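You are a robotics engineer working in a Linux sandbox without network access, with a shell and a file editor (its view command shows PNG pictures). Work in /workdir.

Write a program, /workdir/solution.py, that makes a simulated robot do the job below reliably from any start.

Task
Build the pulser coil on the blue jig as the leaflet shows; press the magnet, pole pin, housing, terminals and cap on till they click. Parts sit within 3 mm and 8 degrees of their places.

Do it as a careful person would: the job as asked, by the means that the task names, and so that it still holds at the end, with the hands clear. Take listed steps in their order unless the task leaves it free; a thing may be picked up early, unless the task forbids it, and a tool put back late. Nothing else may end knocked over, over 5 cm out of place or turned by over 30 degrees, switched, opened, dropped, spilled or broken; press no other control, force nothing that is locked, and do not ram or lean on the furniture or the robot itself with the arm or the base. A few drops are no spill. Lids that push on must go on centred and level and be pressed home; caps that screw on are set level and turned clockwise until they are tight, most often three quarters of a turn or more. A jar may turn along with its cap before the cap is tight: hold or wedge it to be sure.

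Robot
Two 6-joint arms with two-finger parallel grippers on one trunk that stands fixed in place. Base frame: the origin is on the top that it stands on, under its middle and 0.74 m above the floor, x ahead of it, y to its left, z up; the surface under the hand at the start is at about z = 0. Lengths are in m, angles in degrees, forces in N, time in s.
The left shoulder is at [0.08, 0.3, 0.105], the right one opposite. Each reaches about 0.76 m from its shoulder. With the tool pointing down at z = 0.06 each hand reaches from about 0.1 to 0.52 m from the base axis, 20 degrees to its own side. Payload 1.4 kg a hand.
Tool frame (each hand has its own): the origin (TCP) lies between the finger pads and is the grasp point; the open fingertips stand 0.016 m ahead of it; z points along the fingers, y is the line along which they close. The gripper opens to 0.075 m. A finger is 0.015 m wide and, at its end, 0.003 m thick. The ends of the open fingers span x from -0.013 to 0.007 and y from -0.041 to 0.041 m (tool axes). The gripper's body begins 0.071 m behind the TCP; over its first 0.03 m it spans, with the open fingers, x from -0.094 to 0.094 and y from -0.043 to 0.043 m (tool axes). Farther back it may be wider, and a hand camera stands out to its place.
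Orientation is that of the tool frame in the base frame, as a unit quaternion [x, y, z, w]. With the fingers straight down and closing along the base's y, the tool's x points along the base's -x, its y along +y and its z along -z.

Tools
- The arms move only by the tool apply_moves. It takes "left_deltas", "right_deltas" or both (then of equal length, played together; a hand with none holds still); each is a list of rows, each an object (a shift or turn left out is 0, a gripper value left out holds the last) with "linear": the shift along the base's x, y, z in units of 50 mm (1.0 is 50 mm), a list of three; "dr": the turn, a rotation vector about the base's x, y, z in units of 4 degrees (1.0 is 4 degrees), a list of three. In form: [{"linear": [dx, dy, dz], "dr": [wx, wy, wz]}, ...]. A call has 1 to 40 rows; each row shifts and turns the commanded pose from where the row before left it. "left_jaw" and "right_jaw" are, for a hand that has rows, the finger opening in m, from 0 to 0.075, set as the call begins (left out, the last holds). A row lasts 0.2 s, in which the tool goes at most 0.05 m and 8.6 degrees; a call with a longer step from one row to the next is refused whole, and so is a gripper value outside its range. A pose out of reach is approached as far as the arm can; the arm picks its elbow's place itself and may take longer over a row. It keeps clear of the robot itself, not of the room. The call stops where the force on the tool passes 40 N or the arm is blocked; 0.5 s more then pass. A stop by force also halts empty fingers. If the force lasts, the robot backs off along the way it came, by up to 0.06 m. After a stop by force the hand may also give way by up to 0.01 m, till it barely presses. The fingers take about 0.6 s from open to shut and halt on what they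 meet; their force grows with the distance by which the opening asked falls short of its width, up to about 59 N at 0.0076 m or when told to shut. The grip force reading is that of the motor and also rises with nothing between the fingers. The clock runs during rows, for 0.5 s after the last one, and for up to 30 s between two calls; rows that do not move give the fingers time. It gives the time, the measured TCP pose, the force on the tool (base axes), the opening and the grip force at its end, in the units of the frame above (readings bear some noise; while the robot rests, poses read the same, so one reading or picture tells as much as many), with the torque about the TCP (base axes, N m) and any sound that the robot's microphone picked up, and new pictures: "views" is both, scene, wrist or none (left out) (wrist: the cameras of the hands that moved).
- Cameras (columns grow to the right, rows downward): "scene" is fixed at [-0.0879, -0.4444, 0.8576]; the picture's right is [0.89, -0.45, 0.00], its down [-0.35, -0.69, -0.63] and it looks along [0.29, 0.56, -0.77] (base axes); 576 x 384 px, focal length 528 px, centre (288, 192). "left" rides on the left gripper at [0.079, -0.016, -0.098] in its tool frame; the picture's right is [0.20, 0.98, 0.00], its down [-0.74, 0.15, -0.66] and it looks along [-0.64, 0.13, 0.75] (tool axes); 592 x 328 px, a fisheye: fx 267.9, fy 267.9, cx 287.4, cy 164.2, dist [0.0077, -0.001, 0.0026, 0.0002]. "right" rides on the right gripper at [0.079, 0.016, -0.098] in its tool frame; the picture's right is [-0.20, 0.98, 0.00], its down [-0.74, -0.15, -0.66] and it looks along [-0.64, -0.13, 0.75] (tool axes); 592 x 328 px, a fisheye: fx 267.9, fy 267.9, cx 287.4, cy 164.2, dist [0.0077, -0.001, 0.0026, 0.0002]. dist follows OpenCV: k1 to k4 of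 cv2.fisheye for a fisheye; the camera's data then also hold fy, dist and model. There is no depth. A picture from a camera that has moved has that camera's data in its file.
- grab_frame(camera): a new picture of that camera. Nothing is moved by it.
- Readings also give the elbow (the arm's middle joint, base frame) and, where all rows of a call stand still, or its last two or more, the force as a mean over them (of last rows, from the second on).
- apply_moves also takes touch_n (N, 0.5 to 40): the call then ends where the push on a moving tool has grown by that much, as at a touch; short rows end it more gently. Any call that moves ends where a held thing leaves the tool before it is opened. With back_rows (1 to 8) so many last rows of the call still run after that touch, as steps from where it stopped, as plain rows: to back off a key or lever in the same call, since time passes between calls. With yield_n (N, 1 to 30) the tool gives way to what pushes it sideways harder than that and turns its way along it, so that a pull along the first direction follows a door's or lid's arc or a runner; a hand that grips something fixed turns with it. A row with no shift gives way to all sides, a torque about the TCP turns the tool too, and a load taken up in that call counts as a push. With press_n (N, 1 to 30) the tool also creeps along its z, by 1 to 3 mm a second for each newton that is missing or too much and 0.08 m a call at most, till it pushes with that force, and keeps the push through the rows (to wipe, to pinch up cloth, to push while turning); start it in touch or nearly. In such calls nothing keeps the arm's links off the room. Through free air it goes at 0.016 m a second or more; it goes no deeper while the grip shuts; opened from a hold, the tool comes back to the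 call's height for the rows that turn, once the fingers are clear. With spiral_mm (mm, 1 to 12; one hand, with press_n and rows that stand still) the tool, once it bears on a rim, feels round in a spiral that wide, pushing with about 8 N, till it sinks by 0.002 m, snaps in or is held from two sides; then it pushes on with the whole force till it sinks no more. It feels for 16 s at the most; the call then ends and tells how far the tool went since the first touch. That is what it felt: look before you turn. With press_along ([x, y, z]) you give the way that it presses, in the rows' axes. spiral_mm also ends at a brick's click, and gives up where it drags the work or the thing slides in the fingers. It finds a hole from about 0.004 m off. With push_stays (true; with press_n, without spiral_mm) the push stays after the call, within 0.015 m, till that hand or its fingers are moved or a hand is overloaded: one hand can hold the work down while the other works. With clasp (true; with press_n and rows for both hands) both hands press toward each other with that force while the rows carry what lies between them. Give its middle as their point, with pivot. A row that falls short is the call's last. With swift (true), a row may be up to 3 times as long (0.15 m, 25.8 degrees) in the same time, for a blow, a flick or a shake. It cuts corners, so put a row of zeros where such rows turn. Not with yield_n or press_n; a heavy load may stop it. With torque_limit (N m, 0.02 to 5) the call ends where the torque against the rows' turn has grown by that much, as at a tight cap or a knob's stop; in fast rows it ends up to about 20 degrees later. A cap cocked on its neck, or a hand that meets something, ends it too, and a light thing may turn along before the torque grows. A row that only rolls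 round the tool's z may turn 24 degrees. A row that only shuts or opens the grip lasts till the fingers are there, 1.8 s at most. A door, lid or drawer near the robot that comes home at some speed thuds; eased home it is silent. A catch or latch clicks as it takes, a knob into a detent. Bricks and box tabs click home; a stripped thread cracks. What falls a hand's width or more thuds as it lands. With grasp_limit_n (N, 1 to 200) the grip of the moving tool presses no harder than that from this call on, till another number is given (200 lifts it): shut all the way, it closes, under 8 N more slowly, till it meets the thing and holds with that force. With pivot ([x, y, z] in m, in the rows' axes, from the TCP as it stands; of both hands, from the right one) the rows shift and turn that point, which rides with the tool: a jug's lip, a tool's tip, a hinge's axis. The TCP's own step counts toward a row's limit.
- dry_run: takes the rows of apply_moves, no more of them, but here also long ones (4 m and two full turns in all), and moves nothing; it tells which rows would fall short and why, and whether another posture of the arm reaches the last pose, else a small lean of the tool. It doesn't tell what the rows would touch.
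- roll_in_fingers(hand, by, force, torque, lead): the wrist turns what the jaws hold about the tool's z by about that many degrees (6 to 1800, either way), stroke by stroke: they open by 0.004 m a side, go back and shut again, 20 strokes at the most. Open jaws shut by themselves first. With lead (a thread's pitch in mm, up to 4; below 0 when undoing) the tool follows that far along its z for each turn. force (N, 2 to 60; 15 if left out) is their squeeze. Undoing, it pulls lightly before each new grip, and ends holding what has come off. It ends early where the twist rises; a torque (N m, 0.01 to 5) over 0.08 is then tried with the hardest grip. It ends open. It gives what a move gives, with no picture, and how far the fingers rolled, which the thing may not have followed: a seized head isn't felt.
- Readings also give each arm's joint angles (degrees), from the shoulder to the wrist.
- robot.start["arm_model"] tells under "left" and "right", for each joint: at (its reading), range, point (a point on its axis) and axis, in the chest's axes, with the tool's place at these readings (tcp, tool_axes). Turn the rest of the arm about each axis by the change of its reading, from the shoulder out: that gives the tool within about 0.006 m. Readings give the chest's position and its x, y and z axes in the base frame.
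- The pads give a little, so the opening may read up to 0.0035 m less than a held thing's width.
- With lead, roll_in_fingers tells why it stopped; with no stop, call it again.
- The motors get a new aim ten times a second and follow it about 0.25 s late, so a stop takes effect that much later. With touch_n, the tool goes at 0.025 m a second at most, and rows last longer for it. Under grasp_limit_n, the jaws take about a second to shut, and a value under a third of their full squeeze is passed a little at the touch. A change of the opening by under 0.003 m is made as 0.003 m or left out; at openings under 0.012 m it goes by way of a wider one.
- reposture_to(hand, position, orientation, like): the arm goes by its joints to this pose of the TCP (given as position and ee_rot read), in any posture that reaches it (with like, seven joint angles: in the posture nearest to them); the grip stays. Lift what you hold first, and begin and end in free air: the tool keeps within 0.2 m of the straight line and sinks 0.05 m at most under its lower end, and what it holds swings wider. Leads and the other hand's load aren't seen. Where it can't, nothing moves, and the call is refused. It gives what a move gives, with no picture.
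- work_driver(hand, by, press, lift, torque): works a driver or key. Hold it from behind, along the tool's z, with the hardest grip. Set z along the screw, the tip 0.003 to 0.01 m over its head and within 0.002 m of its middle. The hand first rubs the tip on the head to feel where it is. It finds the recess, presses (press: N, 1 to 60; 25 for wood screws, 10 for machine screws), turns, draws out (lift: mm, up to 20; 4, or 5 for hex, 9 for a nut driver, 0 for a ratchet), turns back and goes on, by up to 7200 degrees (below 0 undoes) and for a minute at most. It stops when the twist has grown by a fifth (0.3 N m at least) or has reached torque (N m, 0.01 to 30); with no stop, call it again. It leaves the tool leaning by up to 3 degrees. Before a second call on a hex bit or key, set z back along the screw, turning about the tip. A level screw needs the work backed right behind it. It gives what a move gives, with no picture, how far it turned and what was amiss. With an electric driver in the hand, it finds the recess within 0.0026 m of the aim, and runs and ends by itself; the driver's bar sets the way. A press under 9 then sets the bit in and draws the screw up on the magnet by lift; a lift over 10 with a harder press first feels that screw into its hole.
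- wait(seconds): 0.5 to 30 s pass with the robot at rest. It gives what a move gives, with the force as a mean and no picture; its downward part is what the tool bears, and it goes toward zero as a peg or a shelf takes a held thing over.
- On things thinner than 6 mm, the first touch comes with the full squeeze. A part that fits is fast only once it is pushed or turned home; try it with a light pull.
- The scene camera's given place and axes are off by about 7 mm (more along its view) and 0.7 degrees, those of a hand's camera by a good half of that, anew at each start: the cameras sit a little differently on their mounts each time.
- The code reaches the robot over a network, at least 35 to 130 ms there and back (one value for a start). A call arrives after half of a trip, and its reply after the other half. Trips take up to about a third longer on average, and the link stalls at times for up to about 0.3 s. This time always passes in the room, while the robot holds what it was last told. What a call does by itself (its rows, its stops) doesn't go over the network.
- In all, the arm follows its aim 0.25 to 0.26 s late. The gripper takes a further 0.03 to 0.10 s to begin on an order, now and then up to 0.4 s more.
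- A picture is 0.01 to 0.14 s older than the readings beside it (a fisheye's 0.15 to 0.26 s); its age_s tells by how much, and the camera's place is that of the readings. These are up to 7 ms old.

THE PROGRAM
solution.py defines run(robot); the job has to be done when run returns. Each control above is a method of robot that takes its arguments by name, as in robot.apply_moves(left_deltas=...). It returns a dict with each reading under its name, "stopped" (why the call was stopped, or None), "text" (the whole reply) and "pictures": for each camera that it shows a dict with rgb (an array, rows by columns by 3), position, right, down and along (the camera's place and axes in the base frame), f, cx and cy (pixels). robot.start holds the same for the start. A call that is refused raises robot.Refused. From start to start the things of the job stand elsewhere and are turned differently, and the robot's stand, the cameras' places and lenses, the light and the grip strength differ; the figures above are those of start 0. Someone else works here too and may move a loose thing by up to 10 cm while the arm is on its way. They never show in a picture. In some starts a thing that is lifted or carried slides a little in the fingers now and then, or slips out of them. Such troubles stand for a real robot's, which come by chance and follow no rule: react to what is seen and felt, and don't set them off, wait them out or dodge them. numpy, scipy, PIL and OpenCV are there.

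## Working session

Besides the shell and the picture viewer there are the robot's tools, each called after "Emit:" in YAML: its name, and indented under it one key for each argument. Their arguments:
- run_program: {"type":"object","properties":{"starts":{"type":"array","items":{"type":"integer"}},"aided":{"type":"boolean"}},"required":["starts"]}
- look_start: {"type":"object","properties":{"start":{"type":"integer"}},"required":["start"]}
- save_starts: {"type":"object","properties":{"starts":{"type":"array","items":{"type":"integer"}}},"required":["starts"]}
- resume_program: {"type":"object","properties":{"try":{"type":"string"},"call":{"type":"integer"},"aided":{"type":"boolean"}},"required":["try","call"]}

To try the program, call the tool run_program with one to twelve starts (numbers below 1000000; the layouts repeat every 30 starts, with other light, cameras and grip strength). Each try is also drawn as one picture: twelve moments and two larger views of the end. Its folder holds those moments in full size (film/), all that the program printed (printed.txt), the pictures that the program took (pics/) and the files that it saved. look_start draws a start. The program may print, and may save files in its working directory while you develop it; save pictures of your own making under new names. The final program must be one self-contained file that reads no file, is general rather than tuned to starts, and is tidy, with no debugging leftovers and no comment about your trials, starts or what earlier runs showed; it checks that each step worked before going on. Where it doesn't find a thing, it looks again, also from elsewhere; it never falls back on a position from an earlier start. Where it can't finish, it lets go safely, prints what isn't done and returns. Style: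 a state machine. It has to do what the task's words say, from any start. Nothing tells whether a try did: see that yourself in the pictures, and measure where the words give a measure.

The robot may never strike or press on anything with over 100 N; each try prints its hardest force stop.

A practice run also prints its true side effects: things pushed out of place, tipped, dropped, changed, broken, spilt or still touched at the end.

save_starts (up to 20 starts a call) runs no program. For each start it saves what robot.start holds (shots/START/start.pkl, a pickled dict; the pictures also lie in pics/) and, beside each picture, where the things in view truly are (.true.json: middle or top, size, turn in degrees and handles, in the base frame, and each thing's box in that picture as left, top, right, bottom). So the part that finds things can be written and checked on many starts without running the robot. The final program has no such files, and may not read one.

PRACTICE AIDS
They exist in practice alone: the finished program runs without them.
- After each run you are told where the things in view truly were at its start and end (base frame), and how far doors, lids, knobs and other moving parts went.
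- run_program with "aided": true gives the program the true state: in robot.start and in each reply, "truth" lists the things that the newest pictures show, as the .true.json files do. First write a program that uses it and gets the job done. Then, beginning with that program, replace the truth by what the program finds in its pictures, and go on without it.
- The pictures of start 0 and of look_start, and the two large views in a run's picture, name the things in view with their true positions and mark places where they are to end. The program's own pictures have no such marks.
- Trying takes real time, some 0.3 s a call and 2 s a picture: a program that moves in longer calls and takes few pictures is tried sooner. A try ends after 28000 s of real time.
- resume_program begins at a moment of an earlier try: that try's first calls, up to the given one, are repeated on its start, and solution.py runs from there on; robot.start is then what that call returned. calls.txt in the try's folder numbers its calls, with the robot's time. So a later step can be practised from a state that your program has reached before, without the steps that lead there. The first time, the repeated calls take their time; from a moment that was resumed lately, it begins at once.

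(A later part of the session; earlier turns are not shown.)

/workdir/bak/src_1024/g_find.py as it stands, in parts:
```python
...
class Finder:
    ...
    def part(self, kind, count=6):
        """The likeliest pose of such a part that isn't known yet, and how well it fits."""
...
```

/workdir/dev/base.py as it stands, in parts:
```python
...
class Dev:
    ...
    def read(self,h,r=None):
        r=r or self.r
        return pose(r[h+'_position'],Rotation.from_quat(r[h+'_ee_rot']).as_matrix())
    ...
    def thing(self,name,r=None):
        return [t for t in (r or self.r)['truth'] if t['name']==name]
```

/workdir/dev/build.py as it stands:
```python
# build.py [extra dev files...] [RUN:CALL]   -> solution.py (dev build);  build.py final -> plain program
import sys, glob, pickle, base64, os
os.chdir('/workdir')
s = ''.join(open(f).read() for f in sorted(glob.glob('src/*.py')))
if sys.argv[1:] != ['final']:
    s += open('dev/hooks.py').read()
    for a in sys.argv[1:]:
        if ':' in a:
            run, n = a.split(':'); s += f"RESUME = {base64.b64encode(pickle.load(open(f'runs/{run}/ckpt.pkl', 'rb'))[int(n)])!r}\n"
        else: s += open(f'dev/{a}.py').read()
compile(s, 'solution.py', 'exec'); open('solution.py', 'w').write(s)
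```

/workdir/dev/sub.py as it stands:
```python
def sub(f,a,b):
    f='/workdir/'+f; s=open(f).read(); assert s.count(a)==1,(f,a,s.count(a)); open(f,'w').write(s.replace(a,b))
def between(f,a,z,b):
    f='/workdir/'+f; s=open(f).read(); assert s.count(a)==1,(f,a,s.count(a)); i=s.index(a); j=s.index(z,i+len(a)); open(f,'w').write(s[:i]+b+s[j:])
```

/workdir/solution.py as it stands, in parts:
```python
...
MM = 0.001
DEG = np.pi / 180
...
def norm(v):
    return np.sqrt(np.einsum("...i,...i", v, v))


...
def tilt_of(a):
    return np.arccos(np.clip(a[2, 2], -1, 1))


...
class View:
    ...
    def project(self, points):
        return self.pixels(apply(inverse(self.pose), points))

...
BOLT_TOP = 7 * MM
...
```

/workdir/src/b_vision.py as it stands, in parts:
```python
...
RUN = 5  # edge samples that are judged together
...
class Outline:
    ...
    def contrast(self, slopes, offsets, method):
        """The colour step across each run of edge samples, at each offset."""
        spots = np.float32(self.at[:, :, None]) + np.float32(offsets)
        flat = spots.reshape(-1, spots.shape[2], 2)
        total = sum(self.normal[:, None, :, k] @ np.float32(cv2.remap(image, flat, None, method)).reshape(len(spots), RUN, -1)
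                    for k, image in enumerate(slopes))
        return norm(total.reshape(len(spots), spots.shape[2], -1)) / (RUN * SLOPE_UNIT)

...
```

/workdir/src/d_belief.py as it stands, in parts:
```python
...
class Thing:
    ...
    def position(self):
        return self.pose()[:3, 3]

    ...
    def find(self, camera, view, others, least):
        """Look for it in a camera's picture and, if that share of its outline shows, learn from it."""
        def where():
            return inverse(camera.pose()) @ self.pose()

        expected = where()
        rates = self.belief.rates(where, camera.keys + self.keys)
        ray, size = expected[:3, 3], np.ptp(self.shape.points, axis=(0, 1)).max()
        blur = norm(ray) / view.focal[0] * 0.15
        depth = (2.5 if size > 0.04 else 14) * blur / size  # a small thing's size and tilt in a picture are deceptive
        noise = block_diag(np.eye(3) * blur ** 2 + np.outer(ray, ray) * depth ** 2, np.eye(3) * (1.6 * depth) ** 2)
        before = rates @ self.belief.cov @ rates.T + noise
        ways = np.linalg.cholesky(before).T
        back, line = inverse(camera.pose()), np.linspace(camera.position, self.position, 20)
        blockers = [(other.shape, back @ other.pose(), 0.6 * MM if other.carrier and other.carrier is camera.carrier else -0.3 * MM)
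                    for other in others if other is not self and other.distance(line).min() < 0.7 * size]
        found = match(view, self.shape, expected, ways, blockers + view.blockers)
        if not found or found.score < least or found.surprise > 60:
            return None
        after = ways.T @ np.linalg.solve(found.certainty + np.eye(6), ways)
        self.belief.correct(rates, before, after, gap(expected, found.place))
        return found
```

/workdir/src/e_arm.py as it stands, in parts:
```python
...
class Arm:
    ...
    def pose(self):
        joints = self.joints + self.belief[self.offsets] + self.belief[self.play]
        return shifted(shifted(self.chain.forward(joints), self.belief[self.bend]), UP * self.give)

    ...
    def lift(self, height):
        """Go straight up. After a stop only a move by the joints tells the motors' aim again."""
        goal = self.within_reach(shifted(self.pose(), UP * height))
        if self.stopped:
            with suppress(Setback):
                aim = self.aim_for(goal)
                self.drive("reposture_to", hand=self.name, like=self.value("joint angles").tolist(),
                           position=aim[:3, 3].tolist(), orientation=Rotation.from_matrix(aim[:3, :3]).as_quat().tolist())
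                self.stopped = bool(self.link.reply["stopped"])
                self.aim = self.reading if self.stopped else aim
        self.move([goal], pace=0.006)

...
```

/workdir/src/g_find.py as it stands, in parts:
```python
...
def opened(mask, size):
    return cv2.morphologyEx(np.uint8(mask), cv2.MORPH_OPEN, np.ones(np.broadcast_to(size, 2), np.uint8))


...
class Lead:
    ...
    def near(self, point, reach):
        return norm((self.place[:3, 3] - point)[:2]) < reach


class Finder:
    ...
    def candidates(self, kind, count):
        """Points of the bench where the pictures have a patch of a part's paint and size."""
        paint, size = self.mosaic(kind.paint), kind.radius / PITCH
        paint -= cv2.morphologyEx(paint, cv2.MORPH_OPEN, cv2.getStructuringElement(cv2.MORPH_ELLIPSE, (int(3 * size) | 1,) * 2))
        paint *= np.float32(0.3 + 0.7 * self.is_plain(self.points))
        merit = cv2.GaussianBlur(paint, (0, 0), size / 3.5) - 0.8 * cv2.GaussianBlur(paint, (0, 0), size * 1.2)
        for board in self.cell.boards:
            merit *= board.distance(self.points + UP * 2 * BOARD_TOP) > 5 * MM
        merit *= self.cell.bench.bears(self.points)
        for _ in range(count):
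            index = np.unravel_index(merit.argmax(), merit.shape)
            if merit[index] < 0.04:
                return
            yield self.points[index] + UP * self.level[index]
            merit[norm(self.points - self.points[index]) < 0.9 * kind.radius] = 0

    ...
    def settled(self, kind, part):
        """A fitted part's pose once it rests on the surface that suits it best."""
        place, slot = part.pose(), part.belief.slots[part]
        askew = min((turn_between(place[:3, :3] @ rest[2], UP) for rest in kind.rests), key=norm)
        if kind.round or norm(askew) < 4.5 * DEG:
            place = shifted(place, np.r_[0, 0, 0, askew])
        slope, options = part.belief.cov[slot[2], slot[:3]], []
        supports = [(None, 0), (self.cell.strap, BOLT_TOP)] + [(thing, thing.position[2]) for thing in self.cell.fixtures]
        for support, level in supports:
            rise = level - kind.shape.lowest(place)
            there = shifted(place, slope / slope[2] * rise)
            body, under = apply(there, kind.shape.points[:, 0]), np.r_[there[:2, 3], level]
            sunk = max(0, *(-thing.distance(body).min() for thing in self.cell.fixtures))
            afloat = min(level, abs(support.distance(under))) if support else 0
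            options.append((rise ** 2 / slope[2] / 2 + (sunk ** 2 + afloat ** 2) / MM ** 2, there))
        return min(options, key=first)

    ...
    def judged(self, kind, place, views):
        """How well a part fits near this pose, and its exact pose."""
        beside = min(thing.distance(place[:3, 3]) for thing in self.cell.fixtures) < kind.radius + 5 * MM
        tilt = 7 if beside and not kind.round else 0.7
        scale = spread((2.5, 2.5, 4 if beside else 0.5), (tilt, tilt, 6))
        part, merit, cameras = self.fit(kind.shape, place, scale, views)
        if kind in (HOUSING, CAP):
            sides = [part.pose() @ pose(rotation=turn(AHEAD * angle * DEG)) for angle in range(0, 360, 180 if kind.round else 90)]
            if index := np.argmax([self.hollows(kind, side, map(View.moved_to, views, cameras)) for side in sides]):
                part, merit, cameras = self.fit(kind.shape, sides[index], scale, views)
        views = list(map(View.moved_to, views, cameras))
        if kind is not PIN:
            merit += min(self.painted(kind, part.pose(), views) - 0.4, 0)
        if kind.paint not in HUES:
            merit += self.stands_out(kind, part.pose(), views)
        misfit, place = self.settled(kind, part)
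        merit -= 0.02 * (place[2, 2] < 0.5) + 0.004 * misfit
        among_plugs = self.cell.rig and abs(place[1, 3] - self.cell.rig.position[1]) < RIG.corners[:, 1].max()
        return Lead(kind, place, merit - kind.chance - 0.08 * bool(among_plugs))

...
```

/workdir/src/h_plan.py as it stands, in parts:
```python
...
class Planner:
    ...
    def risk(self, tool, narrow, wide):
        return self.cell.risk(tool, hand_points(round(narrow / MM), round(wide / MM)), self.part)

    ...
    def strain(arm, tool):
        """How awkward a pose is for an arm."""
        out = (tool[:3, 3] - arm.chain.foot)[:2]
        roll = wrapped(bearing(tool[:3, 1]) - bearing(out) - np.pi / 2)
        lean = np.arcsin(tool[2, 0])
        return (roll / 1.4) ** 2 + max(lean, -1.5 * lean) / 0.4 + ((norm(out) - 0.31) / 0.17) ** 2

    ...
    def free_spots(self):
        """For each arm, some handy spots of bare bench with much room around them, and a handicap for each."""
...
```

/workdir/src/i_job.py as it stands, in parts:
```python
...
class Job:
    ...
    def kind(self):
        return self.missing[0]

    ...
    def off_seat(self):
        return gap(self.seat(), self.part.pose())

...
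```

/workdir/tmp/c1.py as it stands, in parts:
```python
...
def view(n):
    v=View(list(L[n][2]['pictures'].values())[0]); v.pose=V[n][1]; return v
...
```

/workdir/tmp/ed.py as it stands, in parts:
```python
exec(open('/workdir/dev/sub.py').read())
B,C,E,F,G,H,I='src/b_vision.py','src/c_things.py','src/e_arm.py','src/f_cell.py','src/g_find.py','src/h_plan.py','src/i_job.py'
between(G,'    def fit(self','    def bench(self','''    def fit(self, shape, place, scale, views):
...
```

```bash
cd /workdir && cp -r src bak/src_034 && python3 dev/build.py final && wc -l solution.py && grep -n -i "truth\|pickle\|open(\|dbg\|debug\|TODO\|trial\|earlier run\|start [0-9]\|imwrite\|\.save" solution.py; echo ---; grep -n "print(" solution.py; echo ---; awk 'length>120' solution.py | wc -l; awk 'length>120 {print NR": "length}' solution.py | tr '\n' ' '; python3 - <<'EOF'
import ast,re,collections
s=open('solution.py').read(); t=ast.parse(s)
words=collections.Counter(re.findall(r'[A-Za-z_]\w*',re.sub(r'""".*?"""|#[^\n]*','',s,flags=re.S)))
names=set()
for n in ast.walk(t):
    if isinstance(n,(ast.FunctionDef,ast.ClassDef)): names.add(n.name)
    elif isinstance(n,ast.Name) and isinstance(n.ctx,ast.Store): names.add(n.id)
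    elif isinstance(n,ast.Attribute) and isinstance(n.ctx,ast.Store): names.add(n.attr)
    elif isinstance(n,ast.alias): names.add((n.asname or n.name))
    elif isinstance(n,ast.arg): names.add(n.arg)
print('\nonce:',[n for n in sorted(names) if words[n]<2])
for f in ast.walk(t):
    if isinstance(f,ast.FunctionDef):
        st={n.id for n in ast.walk(f) if isinstance(n,ast.Name) and isinstance(n.ctx,ast.Store)}|{a.arg for a in f.args.args}
        ld={n.id for n in ast.walk(f) if isinstance(n,ast.Name) and isinstance(n.ctx,ast.Load)}
        if st-ld-{'_','self'}: print(f.name,st-ld-{'_','self'})
ld={n.attr for n in ast.walk(t) if isinstance(n,ast.Attribute) and isinstance(n.ctx,ast.Load)}
print({n.attr for n in ast.walk(t) if isinstance(n,ast.Attribute) and isinstance(n.ctx,ast.Store)}-ld)
EOF
```

```text
2131 solution.py
---
1678:                print(f"{self.kind.name}: {setback}")
2126:        print("Not done: " + ", ".join(kind.name for kind in self.missing) if self.missing else "The coil is built.")
---
12
394: 126 729: 132 927: 122 1322: 128 1386: 122 1403: 125 1424: 130 1599: 123 1605: 133 1706: 121 1877: 121 2038: 121 
once: ['__getitem__', '__post_init__', 'calibrate', 'carry', 'check', 'ease_out', 'find_jig', 'grasp', 'insert', 'inspect', 'press', 'recover', 'release', 'survey', 'tamp']
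set()
```

```bash
cd /workdir && cp solution.py tmp/before.py && python3 - <<'EOF'
exec(open('dev/sub.py').read())
sub('src/b_vision.py','''        total = sum(self.normal[:, None, :, k] @ np.float32(cv2.remap(image, flat, None, method)).reshape(len(spots), RUN, -1)
''','''        total = sum(self.normal[:, None, :, k]
                    @ np.float32(cv2.remap(image, flat, None, method)).reshape(len(spots), RUN, -1)
''')
sub('src/d_belief.py','''back @ other.pose(), 0.6 * MM if''','''back @ other.pose(),
                     0.6 * MM if''')
sub('src/e_arm.py','''position=aim[:3, 3].tolist(), orientation=''','''position=aim[:3, 3].tolist(),
                           orientation=''')
sub('src/g_find.py','''cv2.MORPH_OPEN, cv2.getStructuringElement(''','''cv2.MORPH_OPEN,
                                  cv2.getStructuringElement(''')
sub('src/g_find.py','''supports = [(None, 0), (self.cell.strap, BOLT_TOP)] + [(thing, thing.position[2]) for thing in self.cell.fixtures]''','''supports = ([(None, 0), (self.cell.strap, BOLT_TOP)]
                    + [(thing, thing.position[2]) for thing in self.cell.fixtures])''')
sub('src/g_find.py','''angle * DEG)) for angle in range(0, 360, 180''','''angle * DEG))
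                     for angle in range(0, 360, 180''')
EOF
python3 dev/build.py final; awk 'length>120 {print NR": "$0}' solution.py
```

```text
1408:                 return np.log(cv2.remap(view.rgb, np.float32(view.project(spots))[None], None, cv2.INTER_LINEAR).mean() + 25)
1605:         for (handicap, spot), roll, lean in product(self.free_spots[plan.arm], np.arange(-100, 101, 20) * DEG, self.LEANS):
1611:                 cost = handicap + askew / (5 * DEG) + self.strain(plan.arm, tool) + self.risk(tool, plan.width, plan.width + 20 * MM)
1712:         return [self.part] + [part for part in self.cell.built if self.cell.link.popped and part.kind in (PIN, TERMINAL)]
1883:             if found := max(leads, key=lambda each: each.merit + 0.05 * each.near(self.visited[-1], 0.02), default=None):
2044:         seated = seen and norm(self.off_seat()[:3]) < (4 if kind.clicks else 2.8) * MM and tilt_of(part.pose()) < 7 * DEG
```

```bash
cd /workdir && python3 - <<'EOF'
exec(open('dev/sub.py').read())
sub('src/g_find.py','''np.float32(view.project(spots))[None], None, cv2.INTER_LINEAR).mean() + 25)''','''np.float32(view.project(spots))[None],
                                        None, cv2.INTER_LINEAR).mean() + 25)''')
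sub('src/h_plan.py','''product(self.free_spots[plan.arm], np.arange''','''product(self.free_spots[plan.arm],
                                                    np.arange''')
sub('src/h_plan.py','''cost = handicap + askew / (5 * DEG) + self.strain(plan.arm, tool) + self.risk(tool, plan.width, plan.width + 20 * MM)''','''cost = (handicap + askew / (5 * DEG) + self.strain(plan.arm, tool)
                        + self.risk(tool, plan.width, plan.width + 20 * MM))''')
sub('src/i_job.py','''[part for part in self.cell.built if self.cell.link.popped''','''[part for part in self.cell.built
                              if self.cell.link.popped''')
sub('src/i_job.py','''each.near(self.visited[-1], 0.02), default=None):''','''each.near(self.visited[-1], 0.02),
                            default=None):''')
sub('src/i_job.py','''seated = seen and norm(self.off_seat()[:3]) < (4 if kind.clicks else 2.8) * MM and tilt_of(part.pose()) < 7 * DEG''','''seated = (seen and norm(self.off_seat()[:3]) < (4 if kind.clicks else 2.8) * MM
                  and tilt_of(part.pose()) < 7 * DEG)''')
EOF
python3 dev/build.py final; awk 'length>120' solution.py | wc -l; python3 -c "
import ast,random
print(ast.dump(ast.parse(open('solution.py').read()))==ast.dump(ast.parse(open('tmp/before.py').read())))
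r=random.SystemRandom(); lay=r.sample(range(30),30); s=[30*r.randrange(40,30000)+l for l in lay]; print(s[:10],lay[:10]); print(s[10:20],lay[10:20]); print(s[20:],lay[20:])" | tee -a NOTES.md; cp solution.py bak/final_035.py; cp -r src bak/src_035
```

```text
0
True
[520109, 324742, 220908, 804817, 776022, 804351, 789786, 162896, 143614, 29441] [29, 22, 18, 7, 12, 21, 6, 26, 4, 11]
[407277, 580442, 761908, 281985, 100577, 812804, 152904, 421980, 559115, 725416] [27, 2, 28, 15, 17, 14, 24, 0, 5, 16]
[160435, 353920, 37261, 567309, 421063, 570638, 195293, 158749, 652850, 116133] [25, 10, 1, 9, 13, 8, 23, 19, 20, 3]
```

Emit:
run_program:
  starts: [520109,324742,220908,804817,776022,804351,789786,162896,143614,29441]
  aided: false

```text
start 520109: the program ran to its end; ended at 827 s after 598 calls; force stops 0; side effects: none; picture: runs/035_start520109/film.png
truly, at the start (base frame, m): coil bracket middle [0.241, -0.012, 0.006], turned 91.0 degrees; wound bobbin middle [0.531, 0.266, 0.007], turned -115.0 degrees; round magnet middle [0.482, 0.013, 0.005], turned 142.0 degrees; pole pin middle [0.383, 0.069, 0.005], turned -94.0 degrees; coil housing middle [0.195, -0.126, 0.015], turned 19.0 degrees; green terminal middle [0.478, 0.058, 0.013], turned 46.0 degrees; green terminal middle [0.196, 0.05, 0.013], turned -46.0 degrees; red pole cap middle [0.463, -0.093, 0.006], turned 2.0 degrees; yellow plug middle [0.401, 0.332, 0.007], turned -90.0 degrees; yellow plug middle [0.401, 0.388, 0.007], turned -90.0 degrees; long parts board middle [0.35, 0.18, 0.005], turned -90.0 degrees; yellow lead middle [0.285, 0.36, 0.003]; short parts board middle [0.34, -0.16, 0.009], turned -90.0 degrees; white plug middle [0.401, 0.452, 0.007], turned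 -90.0 degrees; white plug middle [0.401, 0.508, 0.007], turned -90.0 degrees; white lead middle [0.285, 0.48, 0.003]
truly, at the end (base frame, m): coil bracket middle [0.34, 0.01, 0.022], turned 90.0 degrees; pole pin middle [0.34, 0.011, 0.046], turned -125.0 degrees; coil housing middle [0.34, 0.01, 0.038], turned 90.0 degrees; green terminal middle [0.34, 0.026, 0.059], turned -44.0 degrees; green terminal middle [0.34, -0.005, 0.059], turned -75.0 degrees; red pole cap middle [0.34, 0.011, 0.06], turned 94.0 degrees; yellow lead middle [0.285, 0.36, 0.003]; yellow plug middle [0.401, 0.332, 0.007], turned -90.0 degrees; yellow plug middle [0.401, 0.388, 0.007], turned -90.0 degrees; white lead middle [0.285, 0.48, 0.003]; white plug middle [0.401, 0.452, 0.007], turned -90.0 degrees; long parts board middle [0.35, 0.18, 0.005], turned -90.0 degrees; short parts board middle [0.34, -0.16, 0.009], turned -90.0 degrees; wiring chart middle [0.64, 0.6, 0.18], turned -90.0 degrees
pole pin: the left arm was stopped
pole pin: the right arm was stopped
The coil is built.

start 324742: the program ran to its end; ended at 1464 s after 1127 calls; force stops 0; side effects: none; picture: runs/035_start324742/film.png
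truly, at the start (base frame, m): coil bracket middle [0.403, -0.084, 0.006], turned 95.0 degrees; wound bobbin middle [0.151, 0.193, 0.007], turned -13.0 degrees; round magnet middle [0.439, 0.048, 0.005], turned 6.0 degrees; pole pin middle [0.387, 0.115, 0.022], turned -32.0 degrees; coil housing middle [0.404, 0.007, 0.015], turned -178.0 degrees; green terminal middle [0.183, 0.038, 0.013], turned -131.0 degrees; green terminal middle [0.275, 0.043, 0.013], turned -25.0 degrees; red pole cap middle [0.15, -0.137, 0.006], turned -49.0 degrees; yellow plug middle [0.351, 0.282, 0.007], turned -90.0 degrees; yellow plug middle [0.351, 0.338, 0.007], turned -90.0 degrees; white plug middle [0.351, 0.402, 0.007], turned -90.0 degrees; short parts board middle [0.29, -0.21, 0.009], turned -90.0 degrees; yellow lead middle [0.235, 0.31, 0.003]; white plug middle [0.351, 0.458, 0.007], turned -90.0 degrees; long parts board middle [0.294, 0.14, 0.005], turned -92.0 degrees; white lead middle [0.235, 0.43, 0.003]
truly, at the end (base frame, m): coil bracket middle [0.29, -0.04, 0.022], turned 90.0 degrees; coil housing middle [0.29, -0.04, 0.038], turned -91.0 degrees; green terminal middle [0.29, -0.025, 0.059], turned -117.0 degrees; green terminal middle [0.29, -0.056, 0.059], turned -101.0 degrees; yellow plug middle [0.351, 0.338, 0.007], turned -90.0 degrees; yellow lead middle [0.235, 0.31, 0.003]; yellow plug middle [0.351, 0.282, 0.007], turned -90.0 degrees; white plug middle [0.351, 0.402, 0.007], turned -90.0 degrees; white lead middle [0.235, 0.43, 0.003]; white plug middle [0.351, 0.458, 0.007], turned -90.0 degrees; short parts board middle [0.29, -0.21, 0.009], turned -90.0 degrees; green plug middle [0.351, 0.52, 0.006], turned -90.0 degrees; long parts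 board middle [0.294, 0.14, 0.005], turned -92.0 degrees; wiring chart middle [0.59, 0.55, 0.18], turned -90.0 degrees; coil leaflet middle [0.569, -0.04, 0.133], turned -90.0 degrees
bracket: the right arm was stopped
bracket: it doesn't sit right
magnet: it isn't in sight
magnet: it isn't in sight
cap: the right arm was stopped
cap: it isn't in sight
cap: the fingers don't get hold of it
cap: it doesn't click
cap: the right arm was stopped
cap: it isn't in sight
cap: it isn't in sight
cap: it isn't in sight
cap: it isn't in sight
cap: it isn't in sight
cap: it isn't in sight
Not done: cap

start 220908: the program ran to its end; ended at 692 s after 526 calls; force stops 0; side effects: none; picture: runs/035_start220908/film.png
truly, at the start (base frame, m): coil bracket middle [0.138, 0.106, 0.011], turned 153.0 degrees; wound bobbin middle [0.428, 0.196, 0.007], turned 112.0 degrees; round magnet middle [0.364, -0.08, 0.005], turned 30.0 degrees; pole pin middle [0.325, 0.113, 0.022], turned -52.0 degrees; coil housing middle [0.423, -0.135, 0.015], turned -30.0 degrees; green terminal middle [0.444, 0.113, 0.013], turned 141.0 degrees; green terminal middle [0.398, -0.266, 0.013], turned 161.0 degrees; red pole cap middle [0.36, -0.329, 0.006], turned -102.0 degrees; yellow plug middle [0.351, 0.282, 0.007], turned -90.0 degrees; yellow plug middle [0.351, 0.338, 0.007], turned -90.0 degrees; white plug middle [0.351, 0.402, 0.007], turned -90.0 degrees; short parts board middle [0.29, -0.21, 0.009], turned -90.0 degrees; yellow lead middle [0.235, 0.31, 0.003]; white plug middle [0.351, 0.458, 0.007], turned -90.0 degrees; white lead middle [0.235, 0.43, 0.003]; long parts board middle [0.27, 0.121, 0.005], turned -61.0 degrees
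truly, at the end (base frame, m): coil bracket middle [0.29, -0.04, 0.022], turned 90.0 degrees; pole pin middle [0.29, -0.04, 0.046], turned -81.0 degrees; coil housing middle [0.29, -0.04, 0.038], turned -90.0 degrees; green terminal middle [0.29, -0.024, 0.059], turned 140.0 degrees; green terminal middle [0.29, -0.055, 0.059], turned -111.0 degrees; red pole cap middle [0.29, -0.04, 0.06], turned 1.0 degrees; yellow lead middle [0.235, 0.31, 0.003]; yellow plug middle [0.351, 0.338, 0.007], turned -90.0 degrees; white plug middle [0.351, 0.402, 0.007], turned -90.0 degrees; white lead middle [0.235, 0.43, 0.003]; yellow plug middle [0.351, 0.282, 0.007], turned -90.0 degrees; white plug middle [0.351, 0.458, 0.007], turned -90.0 degrees; short parts board middle [0.29, -0.21, 0.009], turned -90.0 degrees; green plug middle [0.351, 0.52, 0.006], turned -90.0 degrees; long parts board middle [0.27, 0.121, 0.005], turned -61.0 degrees; wiring chart middle [0.59, 0.55, 0.18], turned -90.0 degrees
The coil is built.

start 804817: the program ran to its end; ended at 699 s after 516 calls; force stops 0; side effects: none; picture: runs/035_start804817/film.png
truly, at the start (base frame, m): coil bracket middle [0.295, 0.262, 0.015], turned 164.0 degrees; wound bobbin middle [0.409, 0.015, 0.007], turned 132.0 degrees; round magnet middle [0.494, 0.199, 0.005], turned -104.0 degrees; coil housing middle [0.217, -0.145, 0.015], turned 156.0 degrees; green terminal middle [0.278, 0.199, 0.022], turned 82.0 degrees; green terminal middle [0.461, -0.247, 0.013], turned -106.0 degrees; red pole cap middle [0.455, 0.129, 0.006], turned 19.0 degrees; yellow plug middle [0.401, 0.332, 0.007], turned -90.0 degrees; yellow plug middle [0.401, 0.388, 0.007], turned -90.0 degrees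; short parts board middle [0.367, -0.196, 0.009], turned -76.0 degrees; yellow lead middle [0.285, 0.36, 0.003]; long parts board middle [0.299, 0.203, 0.005], turned -82.0 degrees; white plug middle [0.401, 0.452, 0.007], turned -90.0 degrees; white plug middle [0.401, 0.508, 0.007], turned -90.0 degrees; white lead middle [0.285, 0.48, 0.003]; green plug middle [0.401, 0.57, 0.006], turned -90.0 degrees
truly, at the end (base frame, m): coil bracket middle [0.34, 0.01, 0.022], turned 90.0 degrees; coil housing middle [0.34, 0.01, 0.038], turned 90.0 degrees; green terminal middle [0.34, 0.026, 0.059], turned 22.0 degrees; green terminal middle [0.34, -0.005, 0.059], turned -77.0 degrees; red pole cap middle [0.34, 0.01, 0.06], turned 6.0 degrees; yellow lead middle [0.285, 0.36, 0.003]; yellow plug middle [0.401, 0.332, 0.007], turned -90.0 degrees; yellow plug middle [0.401, 0.388, 0.007], turned -90.0 degrees; white lead middle [0.285, 0.48, 0.003]; long parts board middle [0.299, 0.203, 0.005], turned -82.0 degrees; short parts board middle [0.367, -0.196, 0.009], turned -76.0 degrees; coil leaflet middle [0.603, -0.081, 0.133], turned -87.0 degrees; wiring chart middle [0.64, 0.6, 0.18], turned -90.0 degrees
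The coil is built.

start 776022: the program ran to its end; ended at 824 s after 609 calls; force stops 0; side effects: none; picture: runs/035_start776022/film.png
truly, at the start (base frame, m): coil bracket middle [0.276, 0.194, 0.015], turned 42.0 degrees; wound bobbin middle [0.152, -0.039, 0.007], turned 171.0 degrees; round magnet middle [0.384, -0.058, 0.005], turned 42.0 degrees; pole pin middle [0.436, 0.045, 0.013], turned -107.0 degrees; coil housing middle [0.408, -0.137, 0.015], turned 83.0 degrees; green terminal middle [0.347, -0.032, 0.013], turned 33.0 degrees; green terminal middle [0.301, 0.077, 0.017], turned 87.0 degrees; red pole cap middle [0.323, -0.262, 0.006], turned -132.0 degrees; yellow plug middle [0.351, 0.332, 0.007], turned -90.0 degrees; yellow plug middle [0.351, 0.388, 0.007], turned -90.0 degrees; long parts board middle [0.291, 0.205, 0.005], turned -97.0 degrees; white plug middle [0.351, 0.452, 0.007], turned -90.0 degrees; yellow lead middle [0.235, 0.36, 0.003]; short parts board middle [0.29, -0.16, 0.009], turned -90.0 degrees; white plug middle [0.351, 0.508, 0.007], turned -90.0 degrees; white lead middle [0.235, 0.48, 0.003]
truly, at the end (base frame, m): coil bracket middle [0.29, 0.01, 0.022], turned -90.0 degrees; pole pin middle [0.29, 0.01, 0.046], turned -62.0 degrees; coil housing middle [0.29, 0.01, 0.038], turned 91.0 degrees; green terminal middle [0.29, 0.026, 0.059], turned 93.0 degrees; green terminal middle [0.29, -0.005, 0.059], turned 72.0 degrees; red pole cap middle [0.29, 0.01, 0.06], turned -43.0 degrees; yellow lead middle [0.235, 0.36, 0.003]; yellow plug middle [0.351, 0.332, 0.007], turned -90.0 degrees; yellow plug middle [0.351, 0.388, 0.007], turned -90.0 degrees; white plug middle [0.351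, 0.452, 0.007], turned -90.0 degrees; white lead middle [0.235, 0.48, 0.003]; long parts board middle [0.291, 0.205, 0.005], turned -97.0 degrees; white plug middle [0.351, 0.508, 0.007], turned -90.0 degrees; short parts board middle [0.29, -0.16, 0.009], turned -90.0 degrees; green plug middle [0.351, 0.57, 0.006], turned -90.0 degrees; wiring chart middle [0.59, 0.6, 0.18], turned -90.0 degrees
housing: it doesn't go into its seat
The coil is built.

start 804351: the program ran to its end; ended at 648 s after 486 calls; force stops 0; side effects: none; picture: runs/035_start804351/film.png
truly, at the start (base frame, m): coil bracket middle [0.173, 0.108, 0.006], turned -147.0 degrees; wound bobbin middle [0.252, 0.006, 0.007], turned 72.0 degrees; pole pin middle [0.268, -0.051, 0.013], turned 176.0 degrees; coil housing middle [0.416, -0.033, 0.015], turned 3.0 degrees; green terminal middle [0.365, -0.265, 0.013], turned -106.0 degrees; red pole cap middle [0.468, -0.061, 0.006], turned -124.0 degrees; yellow plug middle [0.401, 0.332, 0.007], turned -90.0 degrees; yellow plug middle [0.401, 0.388, 0.007], turned -90.0 degrees; long parts board middle [0.35, 0.18, 0.005], turned -90.0 degrees; yellow lead middle [0.285, 0.36, 0.003]; white plug middle [0.401, 0.452, 0.007], turned -90.0 degrees; short parts board middle [0.34, -0.16, 0.009], turned -90.0 degrees; white plug middle [0.401, 0.508, 0.007], turned -90.0 degrees; white lead middle [0.285, 0.48, 0.003]; green plug middle [0.401, 0.57, 0.006], turned -90.0 degrees; coil leaflet middle [0.623, 0.012, 0.133], turned -91.0 degrees
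truly, at the end (base frame, m): coil bracket middle [0.34, 0.01, 0.022], turned -89.0 degrees; pole pin middle [0.34, 0.01, 0.046], turned -166.0 degrees; coil housing middle [0.34, 0.01, 0.038], turned 91.0 degrees; green terminal middle [0.34, -0.005, 0.059], turned -27.0 degrees; green terminal middle [0.34, 0.026, 0.059], turned 179.0 degrees; red pole cap middle [0.34, 0.01, 0.06], turned -92.0 degrees; yellow lead middle [0.285, 0.36, 0.003]; yellow plug middle [0.401, 0.332, 0.007], turned -90.0 degrees; yellow plug middle [0.401, 0.388, 0.007], turned -90.0 degrees; white lead middle [0.285, 0.48, 0.003]; long parts board middle [0.35, 0.18, 0.005], turned -90.0 degrees; white plug middle [0.401, 0.508, 0.007], turned -90.0 degrees; short parts board middle [0.34, -0.16, 0.009], turned -90.0 degrees; wiring chart middle [0.64, 0.6, 0.18], turned -90.0 degrees
The coil is built.

start 789786: the program ran to its end; ended at 742 s after 545 calls; force stops 0; side effects: none; picture: runs/035_start789786/film.png
truly, at the start (base frame, m): coil bracket middle [0.273, 0.149, 0.015], turned -170.0 degrees; wound bobbin middle [0.433, -0.016, 0.007], turned -69.0 degrees; round magnet middle [0.39, 0.108, 0.014], turned -31.0 degrees; pole pin middle [0.492, 0.15, 0.013], turned -168.0 degrees; coil housing middle [0.275, -0.239, 0.024], turned -115.0 degrees; green terminal middle [0.477, 0.002, 0.013], turned 44.0 degrees; green terminal middle [0.383, -0.028, 0.013], turned 144.0 degrees; red pole cap middle [0.243, 0.007, 0.006], turned 165.0 degrees; yellow plug middle [0.401, 0.332, 0.007], turned -90.0 degrees; yellow plug middle [0.401, 0.388, 0.007], turned -90.0 degrees; yellow lead middle [0.285, 0.36, 0.003]; long parts board middle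 [0.323, 0.177, 0.005], turned -100.0 degrees; white plug middle [0.401, 0.452, 0.007], turned -90.0 degrees; short parts board middle [0.271, -0.187, 0.009], turned -75.0 degrees; white plug middle [0.401, 0.508, 0.007], turned -90.0 degrees; white lead middle [0.285, 0.48, 0.003]
truly, at the end (base frame, m): coil bracket middle [0.34, 0.01, 0.022], turned 90.0 degrees; coil housing middle [0.34, 0.01, 0.038], turned -90.0 degrees; green terminal middle [0.34, 0.026, 0.059], turned 1.0 degrees; green terminal middle [0.34, -0.005, 0.059], turned 56.0 degrees; red pole cap middle [0.34, 0.01, 0.06], turned 139.0 degrees; yellow lead middle [0.285, 0.36, 0.003]; yellow plug middle [0.401, 0.332, 0.007], turned -90.0 degrees; white lead middle [0.285, 0.48, 0.003]; long parts board middle [0.323, 0.177, 0.005], turned -100.0 degrees; short parts board middle [0.271, -0.187, 0.009], turned -75.0 degrees; wiring chart middle [0.64, 0.6, 0.18], turned -90.0 degrees
The coil is built.

start 162896: the program ran to its end; ended at 655 s after 471 calls; force stops 0; side effects: none; picture: runs/035_start162896/film.png
truly, at the start (base frame, m): coil bracket middle [0.185, 0.006, 0.006], turned 48.0 degrees; wound bobbin middle [0.318, 0.258, 0.016], turned -6.0 degrees; round magnet middle [0.416, 0.015, 0.005], turned 4.0 degrees; pole pin middle [0.272, 0.109, 0.013], turned 172.0 degrees; coil housing middle [0.463, -0.078, 0.015], turned -92.0 degrees; green terminal middle [0.49, -0.024, 0.013], turned -77.0 degrees; green terminal middle [0.242, 0.069, 0.013], turned -124.0 degrees; red pole cap middle [0.174, -0.104, 0.006], turned 25.0 degrees; yellow plug middle [0.401, 0.332, 0.007], turned -90.0 degrees; yellow plug middle [0.401, 0.388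, 0.007], turned -90.0 degrees; long parts board middle [0.399, 0.197, 0.005], turned -90.0 degrees; yellow lead middle [0.285, 0.36, 0.003]; white plug middle [0.401, 0.452, 0.007], turned -90.0 degrees; short parts board middle [0.34, -0.16, 0.009], turned -90.0 degrees; white plug middle [0.401, 0.508, 0.007], turned -90.0 degrees; white lead middle [0.285, 0.48, 0.003]
truly, at the end (base frame, m): coil bracket middle [0.34, 0.01, 0.022], turned 90.0 degrees; coil housing middle [0.34, 0.01, 0.038], turned -90.0 degrees; green terminal middle [0.34, -0.005, 0.059], turned -47.0 degrees; green terminal middle [0.34, 0.026, 0.059], turned -153.0 degrees; red pole cap middle [0.34, 0.01, 0.06], turned 1.0 degrees; yellow lead middle [0.285, 0.36, 0.003]; yellow plug middle [0.401, 0.332, 0.007], turned -90.0 degrees; yellow plug middle [0.401, 0.388, 0.007], turned -90.0 degrees; white lead middle [0.285, 0.48, 0.003]; white plug middle [0.401, 0.452, 0.007], turned -90.0 degrees; long parts board middle [0.399, 0.197, 0.005], turned -90.0 degrees; short parts board middle [0.34, -0.16, 0.009], turned -90.0 degrees; green plug middle [0.401, 0.57, 0.006], turned -90.0 degrees; wiring chart middle [0.64, 0.6, 0.18], turned -90.0 degrees; coil leaflet middle [0.622, 0.028, 0.133], turned -92.0 degrees
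The coil is built.

start 143614: the program ran to its end; ended at 682 s after 509 calls; force stops 0; side effects: none; picture: runs/035_start143614/film.png
truly, at the start (base frame, m): coil bracket middle [0.376, 0.203, 0.012], turned 65.0 degrees; wound bobbin middle [0.194, -0.068, 0.007], turned -65.0 degrees; pole pin middle [0.406, 0.007, 0.013], turned 57.0 degrees; coil housing middle [0.421, -0.19, 0.015], turned 107.0 degrees; green terminal middle [0.356, -0.049, 0.013], turned 94.0 degrees; green terminal middle [0.389, -0.261, 0.013], turned 8.0 degrees; red pole cap middle [0.403, -0.035, 0.006], turned -99.0 degrees; yellow plug middle [0.351, 0.282, 0.007], turned -90.0 degrees; yellow plug middle [0.351, 0.338, 0.007], turned -90.0 degrees; white plug middle [0.351, 0.402, 0.007], turned -90.0 degrees; short parts board middle [0.29, -0.21, 0.009], turned -90.0 degrees; yellow lead middle [0.235, 0.31, 0.003]; white plug middle [0.351, 0.458, 0.007], turned -90.0 degrees; white lead middle [0.235, 0.43, 0.003]; long parts board middle [0.267, 0.113, 0.005], turned -83.0 degrees; green plug middle [0.351, 0.52, 0.006], turned -90.0 degrees
truly, at the end (base frame, m): coil bracket middle [0.29, -0.04, 0.022], turned 90.0 degrees; wound bobbin middle [0.29, -0.039, 0.043], turned -80.0 degrees; round magnet middle [0.29, -0.04, 0.028], turned -15.0 degrees; pole pin middle [0.29, -0.04, 0.046], turned 55.0 degrees; coil housing middle [0.29, -0.04, 0.038], turned 90.0 degrees; green terminal middle [0.29, -0.024, 0.059], turned 139.0 degrees; red pole cap middle [0.29, -0.04, 0.06], turned -68.0 degrees; yellow plug middle [0.351, 0.338, 0.007], turned -90.0 degrees; yellow lead middle [0.235, 0.31, 0.003]; white plug middle [0.351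, 0.402, 0.007], turned -90.0 degrees; yellow plug middle [0.351, 0.282, 0.007], turned -90.0 degrees; white lead middle [0.235, 0.43, 0.003]; white plug middle [0.351, 0.458, 0.007], turned -90.0 degrees; short parts board middle [0.29, -0.21, 0.009], turned -90.0 degrees; green plug middle [0.351, 0.52, 0.006], turned -90.0 degrees; long parts board middle [0.267, 0.113, 0.005], turned -83.0 degrees
The coil is built.

start 29441: the program ran to its end; ended at 779 s after 546 calls; force stops 0; side effects: none; picture: runs/035_start29441/film.png
truly, at the start (base frame, m): coil bracket middle [0.449, -0.03, 0.006], turned 47.0 degrees; wound bobbin middle [0.454, 0.078, 0.007], turned 79.0 degrees; round magnet middle [0.277, 0.14, 0.014], turned -87.0 degrees; pole pin middle [0.417, 0.051, 0.013], turned -6.0 degrees; coil housing middle [0.264, -0.225, 0.015], turned -22.0 degrees; green terminal middle [0.302, 0.041, 0.013], turned 57.0 degrees; green terminal middle [0.496, 0.124, 0.013], turned 98.0 degrees; red pole cap middle [0.495, 0.074, 0.006], turned -105.0 degrees; yellow plug middle [0.401, 0.332, 0.007], turned -90.0 degrees; yellow plug middle [0.401, 0.388, 0.007], turned -90.0 degrees; yellow lead middle [0.285, 0.36, 0.003]; white plug middle [0.401, 0.452, 0.007], turned -90.0 degrees; long parts board middle [0.296, 0.171, 0.005], turned -90.0 degrees; white plug middle [0.401, 0.508, 0.007], turned -90.0 degrees; white lead middle [0.285, 0.48, 0.003]; short parts board middle [0.218, -0.126, 0.009], turned -106.0 degrees
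truly, at the end (base frame, m): coil bracket middle [0.34, 0.01, 0.022], turned 90.0 degrees; coil housing middle [0.34, 0.01, 0.038], turned -89.0 degrees; green terminal middle [0.34, -0.006, 0.059], turned -3.0 degrees; green terminal middle [0.34, 0.025, 0.059], turned 83.0 degrees; red pole cap middle [0.34, 0.01, 0.06], turned 74.0 degrees; yellow lead middle [0.285, 0.36, 0.003]; yellow plug middle [0.401, 0.332, 0.007], turned -90.0 degrees; yellow plug middle [0.401, 0.388, 0.007], turned -90.0 degrees; white lead middle [0.285, 0.48, 0.003]; white plug middle [0.401, 0.452, 0.007], turned -90.0 degrees; long parts board middle [0.296, 0.171, 0.005], turned -90.0 degrees; short parts board middle [0.218, -0.126, 0.009], turned -106.0 degrees; wiring chart middle [0.64, 0.6, 0.18], turned -90.0 degrees
terminal: the fingers don't get down beside it
terminal: it isn't where it was
The coil is built.
```

View /workdir/runs/035_start324742/film.png

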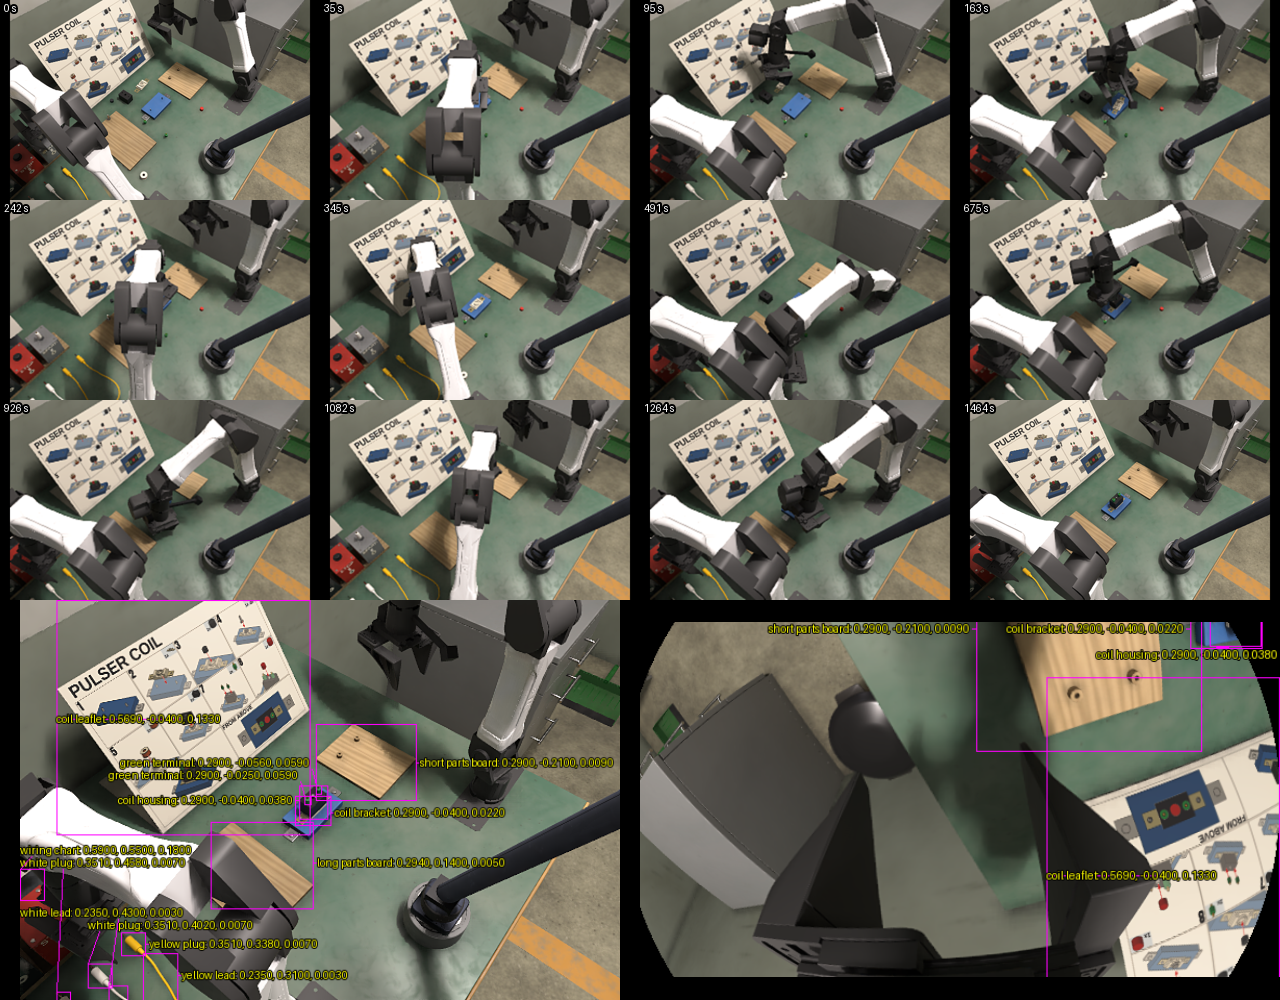

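```bash
cd /workdir; ls runs/035_start324742 runs/035_start324742/film; ls runs/035_start324742/pics | wc -l; ls runs/035_start324742/pics | tail -5; head -c 900 runs/035_start324742/calls.txt; grep -n -i "stop\|heard\|left the" runs/035_start324742/calls.txt | cut -c1-220
```

```text
runs/035_start324742:
calls.txt
film
film.png
pics
printed.txt
solution.py

runs/035_start324742/film:
00_0s.png
01_35s.png
02_95s.png
03_163s.png
04_242s.png
05_345s.png
06_491s.png
07_675s.png
08_926s.png
09_1082s.png
10_1264s.png
11_1464s.png
434
993_left.png
996_left.json
996_left.png
999_left.json
999_left.png
1 0.3 s dry_run
2 2.2 s apply_moves
3 2.4 s dry_run
4 5.4 s apply_moves
5 5.4 s grab_frame
6 5.9 s dry_run
7 8.1 s apply_moves
8 8.1 s grab_frame
9 8.3 s dry_run
10 10.2 s apply_moves
11 10.3 s grab_frame
12 10.6 s dry_run
13 13.5 s apply_moves
14 13.6 s grab_frame
15 13.8 s dry_run
16 17.6 s apply_moves
17 17.8 s dry_run
18 21.6 s apply_moves
19 21.6 s grab_frame
20 22.1 s dry_run
21 24.5 s apply_moves
22 24.6 s grab_frame
23 24.7 s dry_run
24 26.5 s apply_moves
25 26.6 s grab_frame
26 26.8 s dry_run
27 29.8 s apply_moves
28 29.8 s grab_frame
29 30.0 s dry_run
30 32.8 s apply_moves
31 32.9 s grab_frame
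32 33.0 s dry_run
33 34.7 s apply_moves
34 34.8 s grab_frame
35 34.9 s dry_run
36 36.5 s apply_moves
37 36.5 s grab_frame
38 36.7 s dry_run
39 38.4 s apply_moves
40 38.5 s grab_frame
41 38.6 s dry_run
42 40.2 s apply_moves
43 40.2 s grab_frame
44 40.4 s dry_run
45 41.9 s apply_moves
46 42
```

```bash
cd /workdir && cat > tmp/t3.py <<'EOF'
import glob,re,cv2,numpy as np,sys,json
run=sys.argv[1]; a,b=int(sys.argv[2]),int(sys.argv[3])
T={int(l.split()[0]):l.split()[1] for l in open(f'runs/{run}/calls.txt')}
fs=sorted((int(f.split('/')[-1].split('_')[0]),f) for f in glob.glob(f'runs/{run}/pics/*.png'))
fs=[(n,f) for n,f in fs if a<=n<=b]
print([(n,T.get(n)) for n,f in fs])
ims=[]
for n,f in fs:
    o=cv2.resize(cv2.imread(f)[::-1,::-1,:][:,60:532],None,fx=.68,fy=.68,interpolation=cv2.INTER_AREA); cv2.putText(o,f.split('/')[-1][:-4],(5,18),0,.6,(0,255,255),2); ims.append(o)
w=5
while len(ims)%w: ims.append(0*ims[0])
cv2.imwrite('tmp/o.png',np.vstack([np.hstack(ims[i:i+w]) for i in range(0,len(ims),w)]))
EOF
cp tmp/t3.py dev/sheet.py; python3 dev/sheet.py 035_start324742 590 830
```

```text
[(591, '822.4'), (594, '827.3'), (610, '848.4'), (613, '850.4'), (616, '852.2'), (623, '856.1'), (628, '861.2'), (649, '882.1'), (652, '884.9'), (657, '893.8'), (660, '895.8'), (663, '899.6'), (666, '901.7'), (669, '905.0'), (672, '909.4'), (677, '922.1'), (680, '925.6'), (683, '932.2'), (686, '936.7'), (689, '939.1'), (692, '942.8'), (696, '952.8'), (699, '958.5'), (702, '961.9'), (707, '966.5'), (711, '970.6'), (734, '1006.1'), (737, '1008.2'), (740, '1011.6'), (747, '1023.5'), (753, '1029.8'), (769, '1048.3'), (772, '1051.1'), (775, '1055.0'), (780, '1060.8'), (786, '1066.9'), (797, '1082.4'), (804, '1095.8'), (810, '1108.0'), (821, '1126.4')]
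```

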